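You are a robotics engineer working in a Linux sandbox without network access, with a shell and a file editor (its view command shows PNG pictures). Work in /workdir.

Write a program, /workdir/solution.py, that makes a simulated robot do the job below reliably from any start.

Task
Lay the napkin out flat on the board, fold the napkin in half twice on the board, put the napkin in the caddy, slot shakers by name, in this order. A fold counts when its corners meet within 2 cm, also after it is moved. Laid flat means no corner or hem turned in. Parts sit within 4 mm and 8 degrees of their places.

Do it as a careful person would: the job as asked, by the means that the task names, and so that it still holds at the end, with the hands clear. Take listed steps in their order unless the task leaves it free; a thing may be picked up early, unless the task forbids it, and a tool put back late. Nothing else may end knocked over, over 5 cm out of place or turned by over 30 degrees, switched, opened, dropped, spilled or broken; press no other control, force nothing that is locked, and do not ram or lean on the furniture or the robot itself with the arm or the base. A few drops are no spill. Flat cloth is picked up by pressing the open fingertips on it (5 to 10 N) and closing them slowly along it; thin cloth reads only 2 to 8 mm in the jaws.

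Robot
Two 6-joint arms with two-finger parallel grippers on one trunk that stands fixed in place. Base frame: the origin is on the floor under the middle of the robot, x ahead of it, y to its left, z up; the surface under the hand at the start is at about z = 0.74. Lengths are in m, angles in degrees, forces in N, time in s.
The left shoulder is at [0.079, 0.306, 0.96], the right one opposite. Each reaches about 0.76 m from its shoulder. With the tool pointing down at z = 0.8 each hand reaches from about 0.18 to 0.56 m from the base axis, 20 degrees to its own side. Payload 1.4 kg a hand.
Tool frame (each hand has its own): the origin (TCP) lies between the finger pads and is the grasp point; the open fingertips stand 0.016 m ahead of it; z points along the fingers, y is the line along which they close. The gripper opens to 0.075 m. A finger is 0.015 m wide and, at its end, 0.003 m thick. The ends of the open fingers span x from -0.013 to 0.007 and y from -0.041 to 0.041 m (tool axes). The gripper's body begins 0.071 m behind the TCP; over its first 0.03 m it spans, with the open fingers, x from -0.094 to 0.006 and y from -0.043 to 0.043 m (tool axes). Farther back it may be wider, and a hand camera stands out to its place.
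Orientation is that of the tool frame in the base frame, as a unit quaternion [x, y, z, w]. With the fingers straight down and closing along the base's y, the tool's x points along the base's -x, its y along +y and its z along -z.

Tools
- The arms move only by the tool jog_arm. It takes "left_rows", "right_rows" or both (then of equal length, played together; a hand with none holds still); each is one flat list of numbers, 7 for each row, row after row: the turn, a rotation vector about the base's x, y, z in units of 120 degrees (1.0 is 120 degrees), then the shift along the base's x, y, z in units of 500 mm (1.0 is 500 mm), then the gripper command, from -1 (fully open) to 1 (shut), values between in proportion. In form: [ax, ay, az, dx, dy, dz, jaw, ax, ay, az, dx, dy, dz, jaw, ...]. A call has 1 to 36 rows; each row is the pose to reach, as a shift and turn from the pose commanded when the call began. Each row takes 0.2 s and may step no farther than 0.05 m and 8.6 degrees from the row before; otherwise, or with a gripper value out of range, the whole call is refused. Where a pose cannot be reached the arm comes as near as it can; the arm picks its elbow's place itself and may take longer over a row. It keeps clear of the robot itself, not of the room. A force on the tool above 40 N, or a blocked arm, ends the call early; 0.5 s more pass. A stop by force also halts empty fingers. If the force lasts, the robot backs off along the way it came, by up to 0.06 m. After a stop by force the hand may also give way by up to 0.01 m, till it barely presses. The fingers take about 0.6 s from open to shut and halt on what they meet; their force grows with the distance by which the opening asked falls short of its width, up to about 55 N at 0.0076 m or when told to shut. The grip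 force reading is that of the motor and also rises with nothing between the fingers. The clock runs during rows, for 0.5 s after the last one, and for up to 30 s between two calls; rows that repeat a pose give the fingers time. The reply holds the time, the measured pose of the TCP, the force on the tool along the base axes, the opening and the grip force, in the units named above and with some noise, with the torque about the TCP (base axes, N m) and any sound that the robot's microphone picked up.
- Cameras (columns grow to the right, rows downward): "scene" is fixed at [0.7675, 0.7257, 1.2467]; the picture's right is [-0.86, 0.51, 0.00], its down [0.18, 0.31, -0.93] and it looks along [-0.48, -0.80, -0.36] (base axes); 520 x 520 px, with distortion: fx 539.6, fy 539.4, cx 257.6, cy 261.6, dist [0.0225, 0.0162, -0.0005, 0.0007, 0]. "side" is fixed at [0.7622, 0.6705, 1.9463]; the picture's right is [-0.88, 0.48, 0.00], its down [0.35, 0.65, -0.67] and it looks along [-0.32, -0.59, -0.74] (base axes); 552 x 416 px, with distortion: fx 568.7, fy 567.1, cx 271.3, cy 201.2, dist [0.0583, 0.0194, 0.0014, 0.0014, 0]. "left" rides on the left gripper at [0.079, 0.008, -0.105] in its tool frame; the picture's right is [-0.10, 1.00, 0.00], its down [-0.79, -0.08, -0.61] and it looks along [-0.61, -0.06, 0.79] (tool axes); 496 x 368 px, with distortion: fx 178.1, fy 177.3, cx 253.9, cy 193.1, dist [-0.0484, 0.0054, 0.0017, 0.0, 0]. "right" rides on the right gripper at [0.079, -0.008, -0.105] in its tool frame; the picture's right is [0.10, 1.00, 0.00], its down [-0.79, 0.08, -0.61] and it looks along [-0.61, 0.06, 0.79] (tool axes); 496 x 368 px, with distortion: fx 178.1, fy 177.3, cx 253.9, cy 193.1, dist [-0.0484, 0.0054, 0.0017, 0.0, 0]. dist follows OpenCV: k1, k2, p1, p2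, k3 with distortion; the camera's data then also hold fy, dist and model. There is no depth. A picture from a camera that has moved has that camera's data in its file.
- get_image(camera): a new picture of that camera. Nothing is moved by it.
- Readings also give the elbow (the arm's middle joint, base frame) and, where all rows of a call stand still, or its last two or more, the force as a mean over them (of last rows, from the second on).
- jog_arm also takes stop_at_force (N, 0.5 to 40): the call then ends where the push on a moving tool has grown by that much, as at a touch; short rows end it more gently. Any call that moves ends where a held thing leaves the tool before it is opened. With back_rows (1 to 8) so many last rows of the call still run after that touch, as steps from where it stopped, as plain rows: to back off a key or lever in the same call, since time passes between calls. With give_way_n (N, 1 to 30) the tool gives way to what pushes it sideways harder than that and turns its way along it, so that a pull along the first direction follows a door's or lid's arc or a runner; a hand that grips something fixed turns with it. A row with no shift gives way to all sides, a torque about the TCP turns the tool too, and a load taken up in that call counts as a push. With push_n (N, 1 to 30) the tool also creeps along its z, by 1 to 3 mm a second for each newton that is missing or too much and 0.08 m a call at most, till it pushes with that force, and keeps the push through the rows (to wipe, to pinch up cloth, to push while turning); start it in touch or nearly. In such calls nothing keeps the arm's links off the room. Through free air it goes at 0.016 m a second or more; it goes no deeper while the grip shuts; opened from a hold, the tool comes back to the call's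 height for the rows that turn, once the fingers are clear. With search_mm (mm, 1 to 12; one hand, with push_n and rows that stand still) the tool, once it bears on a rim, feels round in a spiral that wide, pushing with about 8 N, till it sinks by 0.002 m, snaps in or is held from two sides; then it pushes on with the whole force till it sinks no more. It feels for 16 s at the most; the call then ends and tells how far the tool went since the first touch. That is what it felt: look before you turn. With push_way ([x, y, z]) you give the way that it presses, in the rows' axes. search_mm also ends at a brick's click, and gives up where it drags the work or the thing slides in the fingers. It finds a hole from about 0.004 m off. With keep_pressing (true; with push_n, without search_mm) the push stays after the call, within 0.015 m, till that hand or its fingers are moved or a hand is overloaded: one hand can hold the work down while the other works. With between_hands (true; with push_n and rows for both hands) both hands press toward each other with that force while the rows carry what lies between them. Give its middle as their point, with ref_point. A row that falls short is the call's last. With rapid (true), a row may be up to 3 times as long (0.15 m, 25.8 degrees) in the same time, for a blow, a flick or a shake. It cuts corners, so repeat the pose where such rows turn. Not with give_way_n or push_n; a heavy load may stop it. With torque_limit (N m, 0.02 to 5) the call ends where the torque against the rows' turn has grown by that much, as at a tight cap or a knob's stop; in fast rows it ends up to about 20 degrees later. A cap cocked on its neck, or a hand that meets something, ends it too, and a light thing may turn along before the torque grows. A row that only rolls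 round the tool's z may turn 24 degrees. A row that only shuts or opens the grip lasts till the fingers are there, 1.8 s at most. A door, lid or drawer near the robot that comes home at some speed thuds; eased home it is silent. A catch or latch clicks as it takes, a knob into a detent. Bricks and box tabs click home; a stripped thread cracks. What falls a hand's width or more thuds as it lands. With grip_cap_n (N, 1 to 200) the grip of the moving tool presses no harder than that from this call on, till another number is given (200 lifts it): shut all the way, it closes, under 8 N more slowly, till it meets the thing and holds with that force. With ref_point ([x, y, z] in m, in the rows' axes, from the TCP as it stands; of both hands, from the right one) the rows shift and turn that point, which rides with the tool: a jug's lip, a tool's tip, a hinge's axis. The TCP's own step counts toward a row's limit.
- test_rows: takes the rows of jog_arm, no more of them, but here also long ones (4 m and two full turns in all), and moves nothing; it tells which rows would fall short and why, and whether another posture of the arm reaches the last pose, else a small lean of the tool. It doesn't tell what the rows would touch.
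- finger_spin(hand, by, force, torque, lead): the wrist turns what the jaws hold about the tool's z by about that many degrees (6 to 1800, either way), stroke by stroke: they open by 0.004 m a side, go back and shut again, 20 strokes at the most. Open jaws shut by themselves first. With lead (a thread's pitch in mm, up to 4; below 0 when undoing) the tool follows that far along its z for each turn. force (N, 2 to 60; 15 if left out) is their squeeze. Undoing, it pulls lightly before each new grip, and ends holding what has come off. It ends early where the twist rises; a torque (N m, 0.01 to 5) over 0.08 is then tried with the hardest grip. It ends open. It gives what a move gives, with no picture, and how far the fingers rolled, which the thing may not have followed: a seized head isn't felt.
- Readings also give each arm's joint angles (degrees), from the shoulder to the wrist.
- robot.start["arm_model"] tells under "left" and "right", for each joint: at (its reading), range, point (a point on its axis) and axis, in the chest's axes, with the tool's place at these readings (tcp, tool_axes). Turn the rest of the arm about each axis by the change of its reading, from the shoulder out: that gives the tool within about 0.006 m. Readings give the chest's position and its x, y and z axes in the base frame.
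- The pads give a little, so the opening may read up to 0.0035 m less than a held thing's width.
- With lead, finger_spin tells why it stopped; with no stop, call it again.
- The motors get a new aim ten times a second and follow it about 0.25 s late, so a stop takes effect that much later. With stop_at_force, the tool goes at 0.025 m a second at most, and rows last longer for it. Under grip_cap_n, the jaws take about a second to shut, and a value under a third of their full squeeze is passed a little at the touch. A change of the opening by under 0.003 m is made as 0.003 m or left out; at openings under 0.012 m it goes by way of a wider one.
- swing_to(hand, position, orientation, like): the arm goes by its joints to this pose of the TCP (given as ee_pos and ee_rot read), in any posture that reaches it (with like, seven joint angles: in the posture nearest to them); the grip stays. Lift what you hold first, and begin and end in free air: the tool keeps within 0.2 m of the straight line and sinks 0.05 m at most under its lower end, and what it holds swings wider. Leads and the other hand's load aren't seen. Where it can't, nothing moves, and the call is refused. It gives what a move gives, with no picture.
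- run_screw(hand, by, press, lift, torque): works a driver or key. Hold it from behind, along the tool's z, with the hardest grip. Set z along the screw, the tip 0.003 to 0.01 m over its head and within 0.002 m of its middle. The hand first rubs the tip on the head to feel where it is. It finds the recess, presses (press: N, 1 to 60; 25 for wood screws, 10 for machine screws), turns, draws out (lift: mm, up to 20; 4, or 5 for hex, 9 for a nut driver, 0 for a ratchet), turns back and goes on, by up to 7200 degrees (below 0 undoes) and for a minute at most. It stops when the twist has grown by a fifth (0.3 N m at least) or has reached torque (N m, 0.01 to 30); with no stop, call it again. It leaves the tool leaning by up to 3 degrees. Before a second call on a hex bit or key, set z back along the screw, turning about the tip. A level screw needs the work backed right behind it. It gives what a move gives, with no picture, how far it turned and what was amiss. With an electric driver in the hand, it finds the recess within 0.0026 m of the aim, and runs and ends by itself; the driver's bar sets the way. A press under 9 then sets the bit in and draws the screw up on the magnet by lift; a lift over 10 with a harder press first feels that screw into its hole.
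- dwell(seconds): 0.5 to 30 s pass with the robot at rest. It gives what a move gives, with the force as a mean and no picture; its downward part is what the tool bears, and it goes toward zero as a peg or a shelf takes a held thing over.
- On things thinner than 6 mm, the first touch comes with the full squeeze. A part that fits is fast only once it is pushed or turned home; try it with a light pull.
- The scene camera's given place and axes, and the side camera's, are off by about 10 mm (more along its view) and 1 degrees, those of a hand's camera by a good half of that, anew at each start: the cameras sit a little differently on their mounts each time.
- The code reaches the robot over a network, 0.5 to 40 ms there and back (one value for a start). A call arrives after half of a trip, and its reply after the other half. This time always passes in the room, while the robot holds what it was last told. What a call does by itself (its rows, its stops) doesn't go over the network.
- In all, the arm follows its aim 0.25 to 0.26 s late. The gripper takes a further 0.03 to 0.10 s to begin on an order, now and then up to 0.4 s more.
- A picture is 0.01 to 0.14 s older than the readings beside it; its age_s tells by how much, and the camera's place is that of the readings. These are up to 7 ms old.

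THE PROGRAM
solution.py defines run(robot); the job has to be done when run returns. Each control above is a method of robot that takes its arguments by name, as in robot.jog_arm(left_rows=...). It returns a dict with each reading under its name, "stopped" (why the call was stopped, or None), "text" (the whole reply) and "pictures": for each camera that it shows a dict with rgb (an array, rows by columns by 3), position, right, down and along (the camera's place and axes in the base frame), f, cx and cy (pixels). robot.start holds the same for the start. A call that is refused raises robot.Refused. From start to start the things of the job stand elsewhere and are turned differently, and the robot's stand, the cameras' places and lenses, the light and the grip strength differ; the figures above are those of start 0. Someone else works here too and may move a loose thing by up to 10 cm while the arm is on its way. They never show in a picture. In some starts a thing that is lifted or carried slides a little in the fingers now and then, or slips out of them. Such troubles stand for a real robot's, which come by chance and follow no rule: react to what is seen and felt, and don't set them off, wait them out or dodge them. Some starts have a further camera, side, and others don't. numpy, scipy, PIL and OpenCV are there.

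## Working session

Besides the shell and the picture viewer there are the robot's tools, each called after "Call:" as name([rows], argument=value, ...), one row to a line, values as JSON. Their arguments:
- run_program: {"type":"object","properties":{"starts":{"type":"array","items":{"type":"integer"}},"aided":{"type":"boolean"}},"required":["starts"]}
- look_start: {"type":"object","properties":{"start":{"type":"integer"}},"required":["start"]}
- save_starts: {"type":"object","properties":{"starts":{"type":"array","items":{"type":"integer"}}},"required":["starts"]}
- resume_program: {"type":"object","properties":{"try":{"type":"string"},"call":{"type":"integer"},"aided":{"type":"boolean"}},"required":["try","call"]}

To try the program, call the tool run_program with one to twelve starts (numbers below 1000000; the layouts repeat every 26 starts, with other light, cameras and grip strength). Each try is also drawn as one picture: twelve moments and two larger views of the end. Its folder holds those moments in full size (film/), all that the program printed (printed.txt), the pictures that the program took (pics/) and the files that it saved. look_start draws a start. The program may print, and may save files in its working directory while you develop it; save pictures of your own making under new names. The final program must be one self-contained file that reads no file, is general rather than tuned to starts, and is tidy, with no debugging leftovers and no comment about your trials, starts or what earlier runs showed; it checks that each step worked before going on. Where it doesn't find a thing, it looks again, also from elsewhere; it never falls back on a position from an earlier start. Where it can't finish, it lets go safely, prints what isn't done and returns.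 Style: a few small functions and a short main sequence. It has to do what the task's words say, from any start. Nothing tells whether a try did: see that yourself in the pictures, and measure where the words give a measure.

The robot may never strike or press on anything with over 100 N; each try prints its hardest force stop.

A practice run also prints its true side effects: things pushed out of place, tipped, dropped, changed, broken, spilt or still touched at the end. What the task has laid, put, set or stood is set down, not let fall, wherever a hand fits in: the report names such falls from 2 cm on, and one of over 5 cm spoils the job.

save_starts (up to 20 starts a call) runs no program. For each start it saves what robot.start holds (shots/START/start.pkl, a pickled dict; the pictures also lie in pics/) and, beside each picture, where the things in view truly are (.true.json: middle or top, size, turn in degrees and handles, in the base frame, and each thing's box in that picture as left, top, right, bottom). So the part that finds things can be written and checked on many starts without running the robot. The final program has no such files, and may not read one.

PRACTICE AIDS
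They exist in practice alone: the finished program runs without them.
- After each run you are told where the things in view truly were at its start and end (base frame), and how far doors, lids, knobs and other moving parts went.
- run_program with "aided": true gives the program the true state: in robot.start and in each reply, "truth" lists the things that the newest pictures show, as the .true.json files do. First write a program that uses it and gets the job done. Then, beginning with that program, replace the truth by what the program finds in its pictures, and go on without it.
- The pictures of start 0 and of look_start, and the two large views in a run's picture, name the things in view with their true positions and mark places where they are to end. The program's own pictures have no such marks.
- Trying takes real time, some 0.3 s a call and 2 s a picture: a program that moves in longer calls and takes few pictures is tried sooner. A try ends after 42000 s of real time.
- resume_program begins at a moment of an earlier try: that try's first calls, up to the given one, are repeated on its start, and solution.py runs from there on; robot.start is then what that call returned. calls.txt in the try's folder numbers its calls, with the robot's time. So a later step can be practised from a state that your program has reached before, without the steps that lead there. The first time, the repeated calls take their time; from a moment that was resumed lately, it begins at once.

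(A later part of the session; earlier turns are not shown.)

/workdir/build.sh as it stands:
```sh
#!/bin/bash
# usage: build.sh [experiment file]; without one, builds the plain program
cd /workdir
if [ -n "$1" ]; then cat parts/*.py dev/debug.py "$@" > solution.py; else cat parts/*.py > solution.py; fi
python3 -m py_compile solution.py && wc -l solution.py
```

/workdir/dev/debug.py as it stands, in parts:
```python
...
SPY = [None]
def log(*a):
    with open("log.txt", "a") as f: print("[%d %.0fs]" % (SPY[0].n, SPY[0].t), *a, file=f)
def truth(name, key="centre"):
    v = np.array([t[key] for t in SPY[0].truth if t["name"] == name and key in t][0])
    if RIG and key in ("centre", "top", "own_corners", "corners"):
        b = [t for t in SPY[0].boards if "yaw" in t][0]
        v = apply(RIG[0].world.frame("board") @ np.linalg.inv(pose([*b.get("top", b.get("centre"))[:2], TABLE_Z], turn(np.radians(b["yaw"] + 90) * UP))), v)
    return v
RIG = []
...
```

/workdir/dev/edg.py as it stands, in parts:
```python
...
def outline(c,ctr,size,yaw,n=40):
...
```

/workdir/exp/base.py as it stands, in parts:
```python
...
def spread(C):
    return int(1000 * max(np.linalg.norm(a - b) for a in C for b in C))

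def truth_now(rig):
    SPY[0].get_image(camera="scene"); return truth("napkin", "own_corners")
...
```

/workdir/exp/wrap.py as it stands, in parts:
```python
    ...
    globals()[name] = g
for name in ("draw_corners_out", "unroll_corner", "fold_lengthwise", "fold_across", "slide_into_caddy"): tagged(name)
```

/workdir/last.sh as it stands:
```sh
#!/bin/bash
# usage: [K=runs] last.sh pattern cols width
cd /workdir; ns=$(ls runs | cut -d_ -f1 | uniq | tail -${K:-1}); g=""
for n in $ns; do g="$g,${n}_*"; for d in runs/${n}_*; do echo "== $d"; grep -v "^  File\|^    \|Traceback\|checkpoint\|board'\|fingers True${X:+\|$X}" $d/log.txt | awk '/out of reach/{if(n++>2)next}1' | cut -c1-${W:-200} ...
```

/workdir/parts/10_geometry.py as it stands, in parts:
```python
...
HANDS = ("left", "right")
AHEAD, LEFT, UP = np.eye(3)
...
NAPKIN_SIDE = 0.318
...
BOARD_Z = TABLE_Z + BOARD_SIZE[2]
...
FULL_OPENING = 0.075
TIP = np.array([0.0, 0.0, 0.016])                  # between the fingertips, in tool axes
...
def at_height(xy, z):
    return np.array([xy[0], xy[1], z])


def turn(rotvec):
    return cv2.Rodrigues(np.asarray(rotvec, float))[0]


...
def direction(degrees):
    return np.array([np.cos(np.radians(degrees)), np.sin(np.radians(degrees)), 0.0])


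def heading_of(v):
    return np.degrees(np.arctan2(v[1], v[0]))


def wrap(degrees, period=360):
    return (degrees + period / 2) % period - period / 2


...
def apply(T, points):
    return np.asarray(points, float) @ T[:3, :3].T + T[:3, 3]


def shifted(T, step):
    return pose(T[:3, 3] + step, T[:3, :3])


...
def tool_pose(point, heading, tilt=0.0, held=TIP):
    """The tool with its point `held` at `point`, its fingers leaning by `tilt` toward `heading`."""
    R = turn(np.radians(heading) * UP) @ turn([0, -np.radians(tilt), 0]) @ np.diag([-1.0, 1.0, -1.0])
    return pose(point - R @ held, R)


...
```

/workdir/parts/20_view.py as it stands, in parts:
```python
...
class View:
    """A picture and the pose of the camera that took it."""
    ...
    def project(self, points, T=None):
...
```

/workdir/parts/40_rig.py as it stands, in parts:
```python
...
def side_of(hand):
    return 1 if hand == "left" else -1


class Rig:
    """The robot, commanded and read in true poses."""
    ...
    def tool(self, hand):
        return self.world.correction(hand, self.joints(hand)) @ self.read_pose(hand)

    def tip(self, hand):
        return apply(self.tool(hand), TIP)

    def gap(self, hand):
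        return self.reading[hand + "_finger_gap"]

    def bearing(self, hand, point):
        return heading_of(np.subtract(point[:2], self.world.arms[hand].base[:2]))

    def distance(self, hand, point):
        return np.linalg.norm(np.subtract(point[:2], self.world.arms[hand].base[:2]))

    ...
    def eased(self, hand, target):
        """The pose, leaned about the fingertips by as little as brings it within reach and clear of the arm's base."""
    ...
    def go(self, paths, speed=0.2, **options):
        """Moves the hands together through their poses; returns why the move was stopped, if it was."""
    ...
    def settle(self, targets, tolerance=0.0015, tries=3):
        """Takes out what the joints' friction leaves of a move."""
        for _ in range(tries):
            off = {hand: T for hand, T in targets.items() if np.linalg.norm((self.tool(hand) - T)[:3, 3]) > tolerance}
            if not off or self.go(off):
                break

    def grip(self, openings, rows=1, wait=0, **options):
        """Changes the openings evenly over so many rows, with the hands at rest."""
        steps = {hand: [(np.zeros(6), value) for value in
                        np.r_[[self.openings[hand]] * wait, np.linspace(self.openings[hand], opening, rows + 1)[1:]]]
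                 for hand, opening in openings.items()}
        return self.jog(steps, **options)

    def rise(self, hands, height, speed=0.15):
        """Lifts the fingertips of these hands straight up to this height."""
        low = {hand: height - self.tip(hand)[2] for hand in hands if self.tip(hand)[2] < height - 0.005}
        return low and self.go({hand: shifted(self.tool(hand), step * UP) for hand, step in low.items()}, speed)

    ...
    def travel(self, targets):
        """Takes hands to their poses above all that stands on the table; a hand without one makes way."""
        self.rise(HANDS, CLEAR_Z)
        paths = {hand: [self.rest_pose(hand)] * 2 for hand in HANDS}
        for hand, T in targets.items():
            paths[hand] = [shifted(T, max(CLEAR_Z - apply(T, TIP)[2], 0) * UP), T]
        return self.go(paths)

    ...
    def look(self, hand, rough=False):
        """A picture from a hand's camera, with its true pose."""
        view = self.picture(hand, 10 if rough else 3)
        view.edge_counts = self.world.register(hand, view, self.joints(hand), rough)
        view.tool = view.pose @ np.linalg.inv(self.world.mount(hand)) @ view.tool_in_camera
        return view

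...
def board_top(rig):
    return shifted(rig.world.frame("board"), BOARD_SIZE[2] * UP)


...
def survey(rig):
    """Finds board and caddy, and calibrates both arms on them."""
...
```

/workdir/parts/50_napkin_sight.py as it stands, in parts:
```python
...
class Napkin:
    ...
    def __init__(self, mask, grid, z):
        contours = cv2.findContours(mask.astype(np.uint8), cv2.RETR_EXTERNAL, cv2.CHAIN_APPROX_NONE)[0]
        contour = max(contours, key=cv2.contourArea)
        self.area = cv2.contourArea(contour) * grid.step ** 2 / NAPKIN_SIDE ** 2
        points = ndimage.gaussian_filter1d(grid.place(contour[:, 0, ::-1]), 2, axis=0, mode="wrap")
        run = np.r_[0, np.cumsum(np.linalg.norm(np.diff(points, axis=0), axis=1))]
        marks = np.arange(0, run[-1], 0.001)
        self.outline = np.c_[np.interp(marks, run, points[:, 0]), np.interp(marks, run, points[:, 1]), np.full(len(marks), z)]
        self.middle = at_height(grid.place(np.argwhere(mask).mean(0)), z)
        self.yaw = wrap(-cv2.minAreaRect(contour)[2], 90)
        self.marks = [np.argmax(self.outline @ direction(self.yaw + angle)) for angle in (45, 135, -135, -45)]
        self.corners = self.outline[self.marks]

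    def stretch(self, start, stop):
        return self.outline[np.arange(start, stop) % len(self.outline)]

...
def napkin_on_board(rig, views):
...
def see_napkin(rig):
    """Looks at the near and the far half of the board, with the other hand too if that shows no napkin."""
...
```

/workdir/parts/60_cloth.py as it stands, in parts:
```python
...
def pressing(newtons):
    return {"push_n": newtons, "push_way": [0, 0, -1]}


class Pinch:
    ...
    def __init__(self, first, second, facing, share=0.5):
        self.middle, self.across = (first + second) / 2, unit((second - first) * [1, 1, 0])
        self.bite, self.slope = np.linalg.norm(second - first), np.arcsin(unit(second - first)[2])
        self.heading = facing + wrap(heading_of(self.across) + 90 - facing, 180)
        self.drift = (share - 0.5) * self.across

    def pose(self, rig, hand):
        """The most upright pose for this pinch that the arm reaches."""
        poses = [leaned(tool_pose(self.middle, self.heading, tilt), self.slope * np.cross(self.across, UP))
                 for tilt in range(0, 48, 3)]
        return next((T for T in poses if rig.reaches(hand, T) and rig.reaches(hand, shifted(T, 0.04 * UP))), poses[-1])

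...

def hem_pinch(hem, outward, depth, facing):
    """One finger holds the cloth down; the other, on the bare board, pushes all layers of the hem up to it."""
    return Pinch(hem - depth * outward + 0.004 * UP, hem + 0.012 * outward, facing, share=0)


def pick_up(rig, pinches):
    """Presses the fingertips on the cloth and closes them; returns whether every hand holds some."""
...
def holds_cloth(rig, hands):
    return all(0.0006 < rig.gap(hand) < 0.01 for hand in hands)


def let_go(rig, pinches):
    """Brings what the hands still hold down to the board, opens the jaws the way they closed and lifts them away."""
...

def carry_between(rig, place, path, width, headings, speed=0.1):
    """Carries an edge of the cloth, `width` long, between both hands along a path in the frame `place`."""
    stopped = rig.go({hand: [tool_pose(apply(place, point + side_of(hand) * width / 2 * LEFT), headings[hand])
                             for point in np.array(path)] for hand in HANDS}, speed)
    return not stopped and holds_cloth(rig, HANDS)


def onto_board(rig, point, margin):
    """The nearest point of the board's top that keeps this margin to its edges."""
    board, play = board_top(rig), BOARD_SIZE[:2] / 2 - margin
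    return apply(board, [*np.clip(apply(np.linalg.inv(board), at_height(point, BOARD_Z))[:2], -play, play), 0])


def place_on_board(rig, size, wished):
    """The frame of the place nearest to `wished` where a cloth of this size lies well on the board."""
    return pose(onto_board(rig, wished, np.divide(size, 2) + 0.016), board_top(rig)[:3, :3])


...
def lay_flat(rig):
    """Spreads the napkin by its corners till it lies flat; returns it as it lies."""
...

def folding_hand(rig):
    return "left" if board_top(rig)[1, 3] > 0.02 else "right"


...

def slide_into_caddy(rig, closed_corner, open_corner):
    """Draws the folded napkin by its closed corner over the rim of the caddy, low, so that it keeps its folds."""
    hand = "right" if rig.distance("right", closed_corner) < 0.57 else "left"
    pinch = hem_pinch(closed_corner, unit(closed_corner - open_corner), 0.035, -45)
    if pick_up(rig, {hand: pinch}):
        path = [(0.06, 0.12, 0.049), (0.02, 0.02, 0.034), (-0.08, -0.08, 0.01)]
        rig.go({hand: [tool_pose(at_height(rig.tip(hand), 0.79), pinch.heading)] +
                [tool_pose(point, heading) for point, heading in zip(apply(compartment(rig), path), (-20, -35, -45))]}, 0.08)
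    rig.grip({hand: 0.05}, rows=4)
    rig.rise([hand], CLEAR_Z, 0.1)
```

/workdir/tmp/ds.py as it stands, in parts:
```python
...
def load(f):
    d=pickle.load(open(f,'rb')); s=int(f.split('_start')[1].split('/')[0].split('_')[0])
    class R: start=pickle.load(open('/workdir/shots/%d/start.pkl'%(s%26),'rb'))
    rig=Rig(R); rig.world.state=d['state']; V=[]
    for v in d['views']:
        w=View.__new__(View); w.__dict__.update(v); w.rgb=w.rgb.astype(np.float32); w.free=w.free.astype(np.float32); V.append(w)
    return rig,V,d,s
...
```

View /workdir/tmp/m.png

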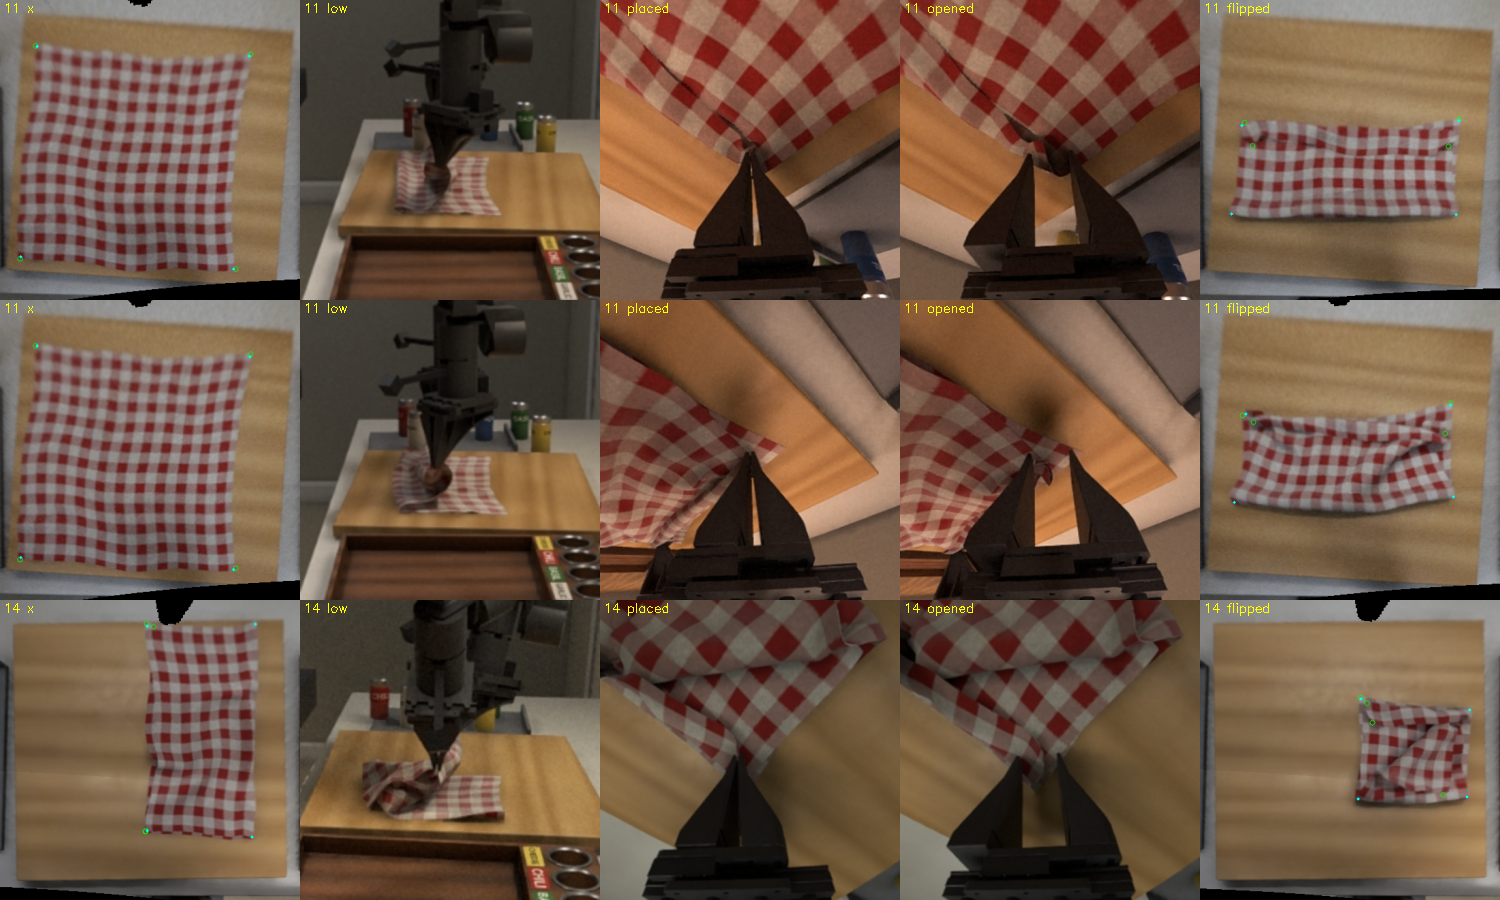

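```bash
cd /workdir; cp parts/60_cloth.py tmp/60_cloth_v2.py; python3 - <<'EOF'
s = open('parts/60_cloth.py').read()
a = s.index('def folding_hand'); b = s.index('def slide_into_caddy')
s = s[:a] + '''def slide(rig, start, end, angle=0):
    """Presses the open fingertips on the cloth and moves it over the board as a whole, turning it by this angle."""
    hand = min(HANDS, key=lambda hand: max(rig.distance(hand, start), rig.distance(hand, end)))
    heading = rig.bearing(hand, start) / 2 - angle / 2
    above = {hand: rig.eased(hand, tool_pose(start + 0.015 * UP, heading))}
    rig.openings[hand] = FULL_OPENING
    if not rig.travel(above):
        rig.settle(above, 0.002)
        rig.grip({hand: FULL_OPENING}, rows=8, **pressing(6))
        path = [tool_pose(rig.tip(hand) + share * (end - start), heading + share * angle) for share in np.linspace(0, 1, 26)[1:]]
        rig.go({hand: path}, 0.06, **pressing(5))
    rig.rise([hand], BOARD_Z + 0.03, 0.08)


def present(rig, napkin, width):
    """Slides the cloth till a hem of this width faces the robot within easy reach of both hands; returns it as it lies."""
    for _ in range(5):
        place = place_on_board(rig, (0, width + 0.01), (0, 0))
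        goal = at_height((max(place[0, 3] + 0.01, 0.27) + NAPKIN_SIDE / 2, place[1, 3]), BOARD_Z)
        angle = wrap(60 - napkin.axis, 180) - 60 if width < 0.2 else 0
        hem = napkin.corners[1:3]
        if abs(angle) < 10 and hem[:, 0].min() > 0.255 and abs(napkin.middle - goal)[1] < 0.03 and all(
                np.linalg.norm(onto_board(rig, corner, 0.012) - corner) < 1e-4 for corner in hem):
            break
        slide(rig, napkin.middle, goal, np.clip(1.4 * angle, -120, 120))
        napkin = see_napkin(rig)
    return napkin


def corner_pinch(rig, hand, corner, hem, narrow):
    """A pinch of a near corner; `hem` is the frame of the near hem. Hands that work close together lean apart."""
    side = side_of(hand)
    slant = 0 if narrow or rig.distance(hand, corner) > 0.47 else 45
    outward = hem[:3, :3] @ direction(180 - side * slant)
    aim = corner - (0 if slant else 0.012) * side * hem[:3, 1]
    pinch = hem_pinch(aim, outward, PAR["d2"] if narrow else PAR["d1"], rig.bearing(hand, corner) - 15 * side, PAR["slope2"] if narrow else 0)
    pinch.least_tilt = 20 * narrow
    pinch.to_corner = (corner - pinch.first) @ hem[:3, :3] * [1, 1, 0]
    return pinch


def hem_frame(left, right):
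    return pose((left + right) / 2, turn(np.radians(heading_of(left - right) - 90) * UP))


def lower_corners(rig):
    """The near corners of the half that lies on the board, each seen by the hand above it."""
    seen = {hand: napkin_on_board(rig, [rig.look(hand)]) for hand in HANDS}
    if all(seen.values()):
        return {hand: napkin.farthest(direction(135 * side_of(hand))) for hand, napkin in seen.items()}
    return None


def fold(rig, napkin, width):
    """Lifts the cloth by its near corners, drapes its lower half on the board and lays the corners on that half's."""
    corners = {"left": napkin.corners[1], "right": napkin.corners[2]}
    hem = hem_frame(*corners.values())
    pinches = {hand: corner_pinch(rig, hand, corner, hem, width < 0.2) for hand, corner in corners.items()}
    if pick_up(rig, pinches):
        held = {hand: np.linalg.inv(hem) @ rig.tool(hand) for hand in HANDS}
        lift = np.mean([apply(T, TIP) for T in held.values()], axis=0)
        place = place_on_board(rig, (0, width + 0.01), (0, 0))
        origin = at_height((max(place[0, 3] + 0.025, 0.3), place[1, 3]), BOARD_Z)
        def carry(path):
            return rig.go({hand: [pose(origin + [x, 0, z] - lift) @ T for x, z in path] for hand, T in held.items()}, 0.1)
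        rig.go({hand: shifted(rig.tool(hand), [0.04, 0, 0.15]) for hand in HANDS}, 0.1)
        carry([(-0.07, 0.335)]); probe("hang")
        carry([(-0.045, 0.3), (0.025, 0.255), (0.15, 0.14)]); probe("half")
        carry([(0.08, 0.06)]); probe("low")
        below = lower_corners(rig)
        if below and holds_cloth(rig, HANDS):
            hem = hem_frame(*below.values())
            targets = {hand: shifted(hem @ T, below[hand] - hem[:3, :3] @ (PAR["spring"] * pinches[hand].to_corner) + PAR["h"] * UP - apply(hem @ T, TIP))
                       for hand, T in held.items()}
            rig.go(targets, 0.06)
            rig.settle(targets); probe("placed")
    let_go(rig, pinches)


''' + s[b:]
s = s.replace('''        self.middle, self.across = (first''', '''        self.first, self.least_tilt = first, 0
        self.middle, self.across = (first''')
s = s.replace("for tilt in range(0, 48, 3)]", "for tilt in range(self.least_tilt, 48, 3)]")
s = s.replace("def hem_pinch(hem, outward, depth, facing):", "def hem_pinch(hem, outward, depth, facing, slope=0.004):").replace("hem - depth * outward + 0.004 * UP, hem + 0.012 * outward", "hem - depth * outward + slope * UP, hem + 0.012 * outward")
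a = s.index('def carry_between'); b = s.index('def onto_board'); s = s[:a] + s[b:]
open('parts/60_cloth.py', 'w').write(s)
s = open('parts/50_napkin_sight.py').read()
s = s.replace('''        self.marks = [np''', '''        self.axis = heading_of(np.linalg.eigh(np.cov(np.argwhere(mask).T))[1][:, 1])
        self.marks = [np''')
s = s.replace('''    def stretch(self''', '''    def farthest(self, way):
        return self.outline[np.argmax(self.outline @ way)]

    def stretch(self''')
open('parts/50_napkin_sight.py', 'w').write(s)
s = open('exp/wrap.py').read()
s = s.replace('"fold_lengthwise", "fold_across"', '"fold", "slide"')
s += '''
PAR = dict(d1=0.027, d2=0.032, slope2=0.002, spring=0.95, h=0.009)
def snap2(tag, cam="scene"):
    im = SPY[0].get_image(camera=cam)["pictures"][cam]
    if cam != "scene":
        return cv2.imwrite("s%03d_%s.png" % (SPY[0].n, tag), cv2.resize(im["rgb"][10:330, 94:414], (440, 440))[..., ::-1])
    v = View(im); u = v.project(truth("napkin", "own_corners").mean(0) + 0.02 * UP).astype(int)
    a = np.pad(im["rgb"], ((120, 120), (120, 120), (0, 0)))[u[1]:u[1] + 240, u[0]:u[0] + 240]
    if a.size: cv2.imwrite("s%03d_%s.png" % (SPY[0].n, tag), cv2.resize(a, (440, 440))[..., ::-1])
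def probe(tag):
    rig = RIG[0]; snap2("p" + tag); C = truth("napkin", "own_corners"); B = board_top(rig)[:3, 3]
    log("#" + tag, ((C - B) * 1000).round().astype(int).tolist(), "tips", [((rig.tip(h) - B) * 1000).round().astype(int).tolist() for h in HANDS], [rig.gap(h) for h in HANDS]); return C
def result(rig, tag):
    C = truth_now(rig); D = ((C - board_top(rig)[:3, 3]) * 1000).round().astype(int)
    order = min(([0, 1, 2, 3], [0, 3, 1, 2], [0, 2, 1, 3]), key=lambda o: np.linalg.norm(D[o[0]] - D[o[1]]) + np.linalg.norm(D[o[2]] - D[o[3]]))
    log("=" + tag, D.tolist(), "pairs", [(D[order[k]] - D[order[k + 1]]).tolist() for k in (0, 2)], "spread", spread(C), "open", truth("napkin", "lies_open"), "top", int(1000 * (truth("napkin", "top_z") - BOARD_Z)))
'''
open('exp/wrap.py', 'w').write(s)
EOF
cat exp/p2.py; cat > exp/p3.py <<'EOF'
def experiment(robot):
    rig = Rig(robot); survey(rig); RIG[:] = [rig]
    n = lay_flat(rig); log("FLAT")
    n = present(rig, n, NAPKIN_SIDE); fold(rig, n, NAPKIN_SIDE); n = see_napkin(rig); result(rig, "strip")
    n = present(rig, n, NAPKIN_SIDE / 2); result(rig, "turned"); fold(rig, n, NAPKIN_SIDE / 2); n = see_napkin(rig); result(rig, "square")
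EOF
./build.sh exp/base.py exp/wrap.py exp/p3.py
```

```text
def experiment(robot):
    rig = Rig(robot); survey(rig)
    n = lay_flat(rig)
1131 solution.py
```

Call:
run_program(starts=[11,12,4,7], aided=true)

```text
start 11: the program ran to its end; ended at 380 s after 265 calls; force stops 0; side effects: none; picture: runs/092_start11/film.png
truly, at the start (base frame, m): napkin middle [0.53, -0.154, 0.775], its own corners [[0.679, -0.209, 0.777], [0.632, -0.024, 0.763], [0.412, -0.16, 0.763], [0.441, -0.286, 0.763]], 44% lying open; board top [0.504, -0.099, 0.762], turned -93.0 degrees; caddy top [0.453, -0.47, 0.746], turned -90.0 degrees; cheese shaker middle [0.649, 0.159, 0.778], turned -107.0 degrees; chili shaker middle [0.396, 0.263, 0.788], turned -92.0 degrees; basil shaker middle [0.622, 0.279, 0.778], turned 14.0 degrees; garlic shaker middle [0.418, 0.155, 0.788], turned 117.0 degrees; fennel shaker middle [0.547, 0.232, 0.788], turned -118.0 degrees; board middle [0.504, -0.099, 0.751], turned -93.0 degrees; shaker stand middle [0.462, 0.216, 0.753], turned -88.0 degrees; caddy middle [0.489, -0.47, 0.755], turned -90.0 degrees
truly, at the end (base frame, m): napkin middle [0.398, -0.014, 0.764], its own corners [[0.313, -0.179, 0.763], [0.306, 0.129, 0.754], [0.328, 0.13, 0.757], [0.34, -0.166, 0.764]], 50% lying open; board top [0.504, -0.099, 0.762], turned -93.0 degrees; caddy top [0.453, -0.47, 0.746], turned -90.0 degrees; cheese shaker middle [0.649, 0.159, 0.778], turned -107.0 degrees; chili shaker middle [0.396, 0.263, 0.788], turned -92.0 degrees; basil shaker middle [0.622, 0.279, 0.778], turned 14.0 degrees; garlic shaker middle [0.418, 0.155, 0.788], turned 117.0 degrees; fennel shaker middle [0.547, 0.232, 0.788],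 turned -118.0 degrees; board middle [0.504, -0.099, 0.751], turned -93.0 degrees; shaker stand middle [0.462, 0.216, 0.753], turned -88.0 degrees; caddy middle [0.489, -0.47, 0.755], turned -90.0 degrees

start 12: the program ran to its end; ended at 157 s after 114 calls; force stops 0; side effects: none; picture: runs/092_start12/film.png
truly, at the start (base frame, m): napkin middle [0.54, -0.223, 0.775], its own corners [[0.684, -0.269, 0.776], [0.621, -0.086, 0.763], [0.422, -0.236, 0.763], [0.463, -0.364, 0.763]], 44% lying open; board top [0.509, -0.205, 0.762], turned -90.0 degrees; caddy top [0.453, -0.57, 0.746], turned -90.0 degrees; cheese shaker middle [0.634, 0.085, 0.788], turned 60.0 degrees; chili shaker middle [0.331, 0.137, 0.778], turned -65.0 degrees; basil shaker middle [0.643, 0.159, 0.788], turned -4.0 degrees; garlic shaker middle [0.459, 0.07, 0.788], turned 27.0 degrees; fennel shaker middle [0.48, 0.173, 0.788], turned 136.0 degrees; board middle [0.509, -0.205, 0.751], turned -90.0 degrees; shaker stand middle [0.537, 0.142, 0.753], turned -86.0 degrees
truly, at the end (base frame, m): napkin middle [0.423, -0.09, 0.766], its own corners [[0.36, -0.233, 0.763], [0.338, -0.229, 0.763], [0.321, -0.014, 0.763], [0.355, -0.024, 0.766]], 43% lying open; board top [0.509, -0.205, 0.762], turned -90.0 degrees; caddy top [0.453, -0.57, 0.746], turned -90.0 degrees; cheese shaker middle [0.634, 0.085, 0.788], turned 60.0 degrees; chili shaker middle [0.331, 0.137, 0.778], turned -65.0 degrees; basil shaker middle [0.643, 0.159, 0.788], turned -4.0 degrees; garlic shaker middle [0.459, 0.07, 0.788], turned 27.0 degrees; fennel shaker middle [0.48, 0.173, 0.788], turned 136.0 degrees; board middle [0.509, -0.205, 0.751], turned -90.0 degrees;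 shaker stand middle [0.537, 0.142, 0.753], turned -86.0 degrees; caddy middle [0.489, -0.57, 0.755], turned -90.0 degrees

start 4: the program ran to its end; ended at 261 s after 193 calls; force stops 0; side effects: none; picture: runs/092_start4/film.png
truly, at the start (base frame, m): napkin middle [0.365, -0.224, 0.775], its own corners [[0.517, -0.252, 0.773], [0.435, -0.076, 0.763], [0.254, -0.25, 0.763], [0.312, -0.376, 0.763]], 46% lying open; board top [0.344, -0.21, 0.762], turned -91.0 degrees; caddy top [0.303, -0.57, 0.746], turned -90.0 degrees; cheese shaker middle [0.442, 0.068, 0.788], turned 44.0 degrees; chili shaker middle [0.285, 0.179, 0.788], turned 83.0 degrees; basil shaker middle [0.425, 0.147, 0.788], turned -63.0 degrees; garlic shaker middle [0.279, 0.035, 0.788], turned -126.0 degrees; fennel shaker middle [0.365, 0.092, 0.788], turned -17.0 degrees; board middle [0.344, -0.21, 0.751], turned -91.0 degrees; shaker stand middle [0.334, 0.11, 0.753], turned -90.0 degrees; caddy middle [0.339, -0.57, 0.755], turned -90.0 degrees
truly, at the end (base frame, m): napkin middle [0.438, -0.11, 0.762], its own corners [[0.279, -0.185, 0.765], [0.585, -0.152, 0.741], [0.582, -0.069, 0.744], [0.295, -0.084, 0.771]], 34% lying open; board top [0.344, -0.21, 0.762], turned -91.0 degrees; caddy top [0.303, -0.57, 0.746], turned -90.0 degrees; cheese shaker middle [0.442, 0.068, 0.788], turned 44.0 degrees; chili shaker middle [0.285, 0.179, 0.788], turned 83.0 degrees; basil shaker middle [0.425, 0.147, 0.788], turned -63.0 degrees; garlic shaker middle [0.279, 0.035, 0.788], turned -126.0 degrees; fennel shaker middle [0.365, 0.092, 0.788], turned -17.0 degrees; board middle [0.344, -0.21, 0.751], turned -91.0 degrees; shaker stand middle [0.334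, 0.11, 0.753], turned -90.0 degrees; caddy middle [0.339, -0.57, 0.755], turned -90.0 degrees

start 7: the program ran to its end; ended at 355 s after 244 calls; force stops 0; side effects: none; picture: runs/092_start7/film.png
truly, at the start (base frame, m): napkin middle [0.411, 0.031, 0.775], its own corners [[0.547, -0.047, 0.777], [0.526, 0.146, 0.763], [0.293, 0.042, 0.763], [0.308, -0.086, 0.763]], 43% lying open; board top [0.409, -0.005, 0.762], turned -90.0 degrees; caddy top [0.353, -0.37, 0.746], turned -90.0 degrees; cheese shaker middle [0.482, 0.283, 0.788], turned 172.0 degrees; chili shaker middle [0.281, 0.364, 0.788], turned -1.0 degrees; basil shaker middle [0.501, 0.37, 0.788], turned 93.0 degrees; garlic shaker middle [0.351, 0.264, 0.788], turned 51.0 degrees; fennel shaker middle [0.422, 0.32, 0.788], turned 15.0 degrees; board middle [0.409, -0.005, 0.751], turned -90.0 degrees; shaker stand middle [0.411, 0.341, 0.753], turned -86.0 degrees; caddy middle [0.389, -0.37, 0.755], turned -90.0 degrees
truly, at the end (base frame, m): napkin middle [0.358, -0.021, 0.766], its own corners [[0.295, 0.054, 0.766], [0.261, 0.048, 0.77], [0.278, 0.049, 0.767], [0.299, 0.034, 0.778]], 28% lying open; board top [0.409, -0.005, 0.762], turned -90.0 degrees; caddy top [0.353, -0.37, 0.746], turned -90.0 degrees; cheese shaker middle [0.482, 0.283, 0.788], turned 172.0 degrees; chili shaker middle [0.281, 0.364, 0.788], turned -1.0 degrees; basil shaker middle [0.501, 0.37, 0.788], turned 93.0 degrees; garlic shaker middle [0.351, 0.264, 0.788], turned 51.0 degrees; fennel shaker middle [0.422, 0.32, 0.788], turned 15.0 degrees; board middle [0.409, -0.005, 0.751], turned -90.0 degrees; shaker stand middle [0.411, 0.341, 0.753], turned -86.0 degrees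; caddy middle [0.389, -0.37, 0.755], turned -90.0 degrees
```

```bash
cd /workdir; X='@\|None\|STOPPED' N=18 ./last.sh 's*_fold,s*slide' 8 230
```

```text
== runs/092_start11
[173 241s] FLAT
[174 244s] left hand out of reach, approached as far as the arm can row 11 (row 11: joint 6 at its end (1 is at the shoulder); short by 0.006 m and 2.0 degrees)
[174 244s] pick False [('l', 't0', [-58, 245], 0.0389), ('r', 't0', [83, 43], 0.0389)]
[179 249s] =strip [[149, -146, 1], [158, 175, 1], [-155, 192, 1], [-168, -123, 1]] pairs [[317, -23, 0], [313, -17, 0]] spread 454 open 0.99 top 6
[237 341s] =turned [[137, -67, 2], [163, 181, 1], [-151, 216, -4], [-147, -37, 1]] pairs [[-26, -248, 1], [-4, 253, -5]] spread 403 open 0.73 top 29
[247 356s] pick True [('l', 't20', [-7, -3], 0.0022), ('r', 't20', [-3, 2], 0.0019)]
[250 361s] #hang [[-240, -62, 41], [-234, 207, 36], [-231, 206, 323], [-204, -34, 331]] tips [[-215, 189, 329], [-210, -19, 336]] [0.0022, 0.0019]
[252 365s] #half [[-182, -72, 1], [-196, 214, 1], [-17, 210, 138], [7, -30, 142]] tips [[2, 191, 141], [5, -16, 147]] [0.0022, 0.0019]
[254 367s] #low [[-182, -72, 1], [-196, 216, 1], [-87, 207, 55], [-59, -36, 52]] tips [[-65, 191, 56], [-60, -19, 58]] [0.0022, 0.0019]
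[258 370s] #placed [[-191, -79, 1], [-197, 228, -8], [-170, 231, 5], [-152, -67, 5]] tips [[-154, 209, 8], [-151, -52, 10]] [0.0022, 0.0019]
[265 380s] =square [[-192, -79, 1], [-196, 230, -8], [-174, 230, -5], [-165, -66, 2]] pairs [[-27, -13, -1], [-22, 0, -3]] spread 309 open 0.5 top 14
== runs/092_start12
[65 89s] FLAT
[66 92s] left hand out of reach, approached as far as the arm can row 11 (row 11: joint 6 at its end (1 is at the shoulder); short by 0.011 m and 3.0 degrees)
[66 92s] pick False [('l', 't0', [-67, 326], 0.039), ('r', 't0', [76, 50], 0.039)]
[71 96s] =strip [[157, -144, 1], [163, 173, 1], [-154, 184, 1], [-156, -126, 1]] pairs [[-6, -317, 0], [2, 310, 0]] spread 452 open 0.97 top 8
[82 114s] =turned [[-1, -101, 1], [175, 74, 1], [-69, 212, -21], [-172, 93, 1]] pairs [[-176, -175, 0], [103, 119, -22]] spread 347 open 0.61 top 36
[92 129s] pick True [('l', 't20', [4, -16], 0.002), ('r', 't20', [5, -5], 0.0018)]
[95 135s] #hang [[-204, -15, 334], [-192, -37, 60], [-244, 234, 46], [-217, 233, 330]] tips [[-215, 215, 338], [-210, -7, 336]] [0.002, 0.0017]
[97 140s] #half [[8, -16, 138], [-173, -15, 1], [-166, 210, -9], [-2, 229, 146]] tips [[0, 217, 151], [6, -8, 142]] [0.002, 0.0017]
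[99 142s] #low [[-63, -21, 51], [-173, -15, 1], [-162, 211, -5], [-70, 233, 47]] tips [[-69, 219, 51], [-62, -10, 55]] [0.002, 0.0017]
[106 147s] #placed [[-145, -25, 8], [-174, -15, 1], [-164, 209, -4], [-126, 207, 4]] tips [[-126, 191, 7], [-142, -12, 9]] [0.002, 0.0017]
[110 155s] right hand out of reach, approached as far as the arm can row 17 (row 17: joint 4 at its end (1 is at the shoulder); short by 0.007 m and 5.0 degrees)
[114 157s] =square [[-150, -24, 1], [-172, -19, 1], [-182, 196, 1], [-149, 185, 4]] pairs [[22, -5, 0], [-33, 11, -3]] spread 222 open 0.43 top 37
== runs/092_start4
[120 154s] FLAT
[140 187s] pick True [('l', 't0', [-1, 1], 0.0022), ('r', 't0', [-3, -1], 0.0019)]
[142 190s] right hand out of reach, approached as far as the arm can row 4 (row 4: joint 4 at its end (1 is at the shoulder); short by 0.005 m and 1.0 degrees)
[143 190s] #hang [[83, -146, 3], [70, 169, 1], [-63, 142, 221], [-55, -110, 228]] tips [[-58, 147, 219], [-58, -110, 230]] [0.0022, 0.0019]
[144 192s] right hand out of reach, approached as far as the arm can row 1 (row 1: joint 4 at its end (1 is at the shoulder); short by 0.016 m and 0.0 degrees)
[145 192s] #half [[68, -135, 3], [47, 181, 1], [-70, 142, 237], [-55, -111, 229]] tips [[-66, 147, 235], [-58, -110, 230]] [0.0022, 0.0019]
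[147 194s] #low [[68, -135, 3], [47, 181, 1], [30, 147, 59], [38, -112, 71]] tips [[34, 152, 56], [37, -110, 72]] [0.0022, 0.0019]
[154 200s] #placed [[65, -135, 2], [34, 183, 1], [-42, 153, 10], [-24, -115, 8]] tips [[-37, 157, 9], [-25, -115, 9]] [0.0022, 0.0019]
[161 211s] =strip [[63, -133, 3], [33, 184, 1], [-52, 169, 4], [-38, -116, 9]] pairs [[101, -17, -6], [85, 15, -3]] spread 323 open 0.35 top 21
[186 249s] =turned [[-65, 24, 3], [240, 60, -21], [237, 143, -18], [-50, 125, 9]] pairs [[-15, -101, -6], [3, -83, -3]] spread 325 open 0.34 top 21
[187 254s] left hand out of reach, approached as far as the arm can row 18 (row 18: the arm would meet the other arm; short by 0.008 m and 2.0 degrees)
[187 254s] pick False [('l', 't20', [-33, 37], 0.0445), ('r', 't20', [-22, -16], 0.0442)]
[193 261s] =square [[-65, 24, 3], [240, 60, -21], [237, 143, -18], [-50, 126, 9]] pairs [[-15, -102, -6], [3, -83, -3]] spread 325 open 0.34 top 21
== runs/092_start7
[114 153s] FLAT
[174 250s] pick True [('l', 't0', [-4, 3], 0.0019), ('r', 't0', [-2, -2], 0.0021)]
[177 255s] #hang [[-151, -162, 40], [-137, 148, 39], [-172, 135, 334], [-174, -130, 334]] tips [[-174, 140, 336], [-171, -129, 333]] [0.0019, 0.0021]
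[179 259s] #half [[-118, -164, 1], [-130, 152, 1], [47, 139, 143], [41, -123, 144]] tips [[42, 141, 145], [44, -121, 144]] [0.0019, 0.0021]
[181 261s] #low [[-118, -164, 1], [-129, 152, 1], [-15, 141, 56], [-25, -129, 56]] tips [[-21, 140, 58], [-23, -128, 56]] [0.0019, 0.0021]
[187 265s] #placed [[-127, -169, 1], [-136, 150, 1], [-104, 132, 8], [-100, -144, 9]] tips [[-110, 133, 10], [-98, -144, 9]] [0.0019, 0.0021]
[194 276s] =strip [[-127, -170, 1], [-136, 148, 1], [-125, 147, 2], [-107, -152, 2]] pairs [[-20, -18, -1], [-11, 1, -1]] spread 318 open 0.51 top 14
[217 318s] =turned [[-102, 111, 1], [176, 86, 1], [174, 75, 2], [-90, 87, 1]] pairs [[-12, 24, 0], [2, 11, -1]] spread 279 open 0.49 top 29
[224 331s] pick True [('l', 't20', [-5, 0], 0.0023), ('r', 't20', [-3, 0], 0.0027)]
[227 336s] #hang [[-171, 79, 332], [-185, 59, 40], [-175, 55, 47], [-173, 54, 345]] tips [[-172, 72, 338], [-170, -57, 336]] [0.0023, 0.0027]
[229 340s] #half [[45, 83, 138], [-148, 51, 7], [-131, 53, 5], [43, 57, 150]] tips [[44, 74, 143], [44, -56, 143]] [0.0023, 0.0027]
[231 342s] #low [[-19, 83, 54], [-148, 50, 7], [-131, 53, 5], [-21, 58, 66]] tips [[-21, 73, 59], [-19, -56, 58]] [0.0023, 0.0027]
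[234 344s] right hand out of reach, approached as far as the arm can row 5 (row 5: the arm would meet the other arm; short by 0.005 m and 0.0 degrees)
[235 345s] right hand out of reach, approached as far as the arm can row 1 (row 1: the arm would meet the other arm; short by 0.023 m and 2.0 degrees)
[236 345s] #placed [[-87, 68, 18], [-148, 51, 7], [-131, 53, 5], [-85, 42, 30]] tips [[-89, 56, 23], [-78, -78, 24]] [0.0023, 0.0027]
[237 346s] left hand out of reach, approached as far as the arm can row 1 (row 1: the arm would meet the other arm; short by 0.002 m and 3.0 degrees)
[244 355s] =square [[-114, 58, 4], [-148, 52, 8], [-131, 53, 5], [-110, 38, 16]] pairs [[-4, 20, -12], [-17, -1, 3]] spread 41 open 0.28 top 27
```

View /workdir/tmp/m.png

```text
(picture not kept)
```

```bash
cd /workdir; ls -ld --time-style=full-iso runs/092_*; for d in runs/092_*; do ls -l --time-style=full-iso $d/cp*.pkl | sed -n '1p;$p' | awk '{print $7,$9}'; done; python3 -c "
import pickle,numpy as np
s=pickle.load(open('shots/11/start.pkl','rb')); print(s['arm_model']['left'])"; sed -n '/^def slide(/,$p' parts/60_cloth.py | head -5
```

```text
drwxr-xr-x 4 agent agent 4096 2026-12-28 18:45:58.680405385 +0000 runs/092_start11
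drwxr-xr-x 4 agent agent 4096 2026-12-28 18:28:32.908367163 +0000 runs/092_start12
drwxr-xr-x 4 agent agent 4096 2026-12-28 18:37:27.684386708 +0000 runs/092_start4
drwxr-xr-x 4 agent agent 4096 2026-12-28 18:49:33.876413250 +0000 runs/092_start7
18:15:54.561346918 runs/092_start11/cp017.pkl
18:45:33.539991423 runs/092_start11/cp264.pkl
18:15:53.312339400 runs/092_start12/cp017.pkl
18:28:17.300895278 runs/092_start12/cp113.pkl
18:15:54.471272164 runs/092_start4/cp017.pkl
18:37:04.514928643 runs/092_start4/cp192.pkl
18:15:49.217644557 runs/092_start7/cp017.pkl
18:49:04.308412169 runs/092_start7/cp243.pkl
{'at': [-29.81, 5.25, 0.0, 101.35, 73.29, 90.66, -29.59], 'range': [[-148.0, 173.0], [-88.0, 118.0], [0.0, 0.0], [2.0, 175.0], [-88.0, 88.0], [2.0, 178.0], [-118.0, 118.0]], 'point': [[0.06, 0.3, -0.0409], [0.0774, 0.3099, 0.0], [0.0774, 0.3099, 0.0], [0.0983, 0.3219, 0.2629], [0.3169, 0.4472, 0.2504], [0.3513, 0.4669, 0.1765], [0.3169, 0.4477, 0.1411]], 'axis': [[0.0, 0.0, -1.0], [-0.4971, 0.8677, 0.0], [0.0, 0.0, 0.0], [-0.4971, 0.8677, 0.0], [-0.4971, 0.8677, 0.0], [0.8677, 0.4971, 0.002], [0.004, -0.0109, 0.9999]], 'slides': [False, False, False, False, False, False, False], 'tcp': [0.2724, 0.4489, 0.0103], 'tool_axes': [[-1.0, -0.0039, 0.004], [-0.0038, 0.9999, 0.011], [-0.004, 0.0109, -0.9999]]}
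def slide(rig, start, end, angle=0):
    """Presses the open fingertips on the cloth and moves it over the board as a whole, turning it by this angle."""
    hand = min(HANDS, key=lambda hand: max(rig.distance(hand, start), rig.distance(hand, end)))
    heading = rig.bearing(hand, start) / 2 - angle / 2
    above = {hand: rig.eased(hand, tool_pose(start + 0.015 * UP, heading))}
```

```bash
cd /workdir; python3 - <<'EOF'
import glob,os,re
for n in ("064","065","082","087","088","089","092"):
    for d in sorted(glob.glob("runs/%s_*"%n)):
        cps=sorted(glob.glob(d+"/cp*.pkl")+glob.glob(d+"/s*.png"),key=os.path.getmtime)
        if len(cps)<2: continue
        T={int(m[0]):int(m[1]) for m in re.findall(r"^\[(\d+) (\d+)s\]",open(d+"/log.txt").read(),re.M)}
        k=lambda f:int(re.findall(r"(\d+)",os.path.basename(f))[0]); near=lambda c:T[min(T,key=lambda x:abs(x-c)+(x==0)*99)]
        w=os.path.getmtime(cps[-1])-os.path.getmtime(cps[0]); s=near(k(cps[-1]))-near(k(cps[0]))
        print(d,"wall %d sim %d ratio %.1f"%(w,s,w/max(s,1)))
EOF
uptime; nproc
```

```text
runs/064_start2 wall 297 sim 136 ratio 2.2
runs/065_start11 wall 390 sim 136 ratio 2.9
runs/065_start12 wall 192 sim 63 ratio 3.1
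runs/065_start14 wall 538 sim 194 ratio 2.8
runs/065_start4 wall 694 sim 318 ratio 2.2
runs/065_start5 wall 553 sim 203 ratio 2.7
runs/065_start9 wall 522 sim 189 ratio 2.8
runs/082_start14 wall 448 sim 60 ratio 7.5
runs/087_start11 wall 525 sim 86 ratio 6.1
runs/088_start11 wall 597 sim 87 ratio 6.9
runs/089_start11 wall 175 sim 31 ratio 5.7
runs/092_start11 wall 1778 sim 357 ratio 5.0
runs/092_start12 wall 743 sim 134 ratio 5.6
runs/092_start4 wall 1270 sim 238 ratio 5.3
runs/092_start7 wall 1995 sim 334 ratio 6.0
 18:55:09 up 15:51,  0 users,  load average: 0.00, 0.01, 0.00
2
```

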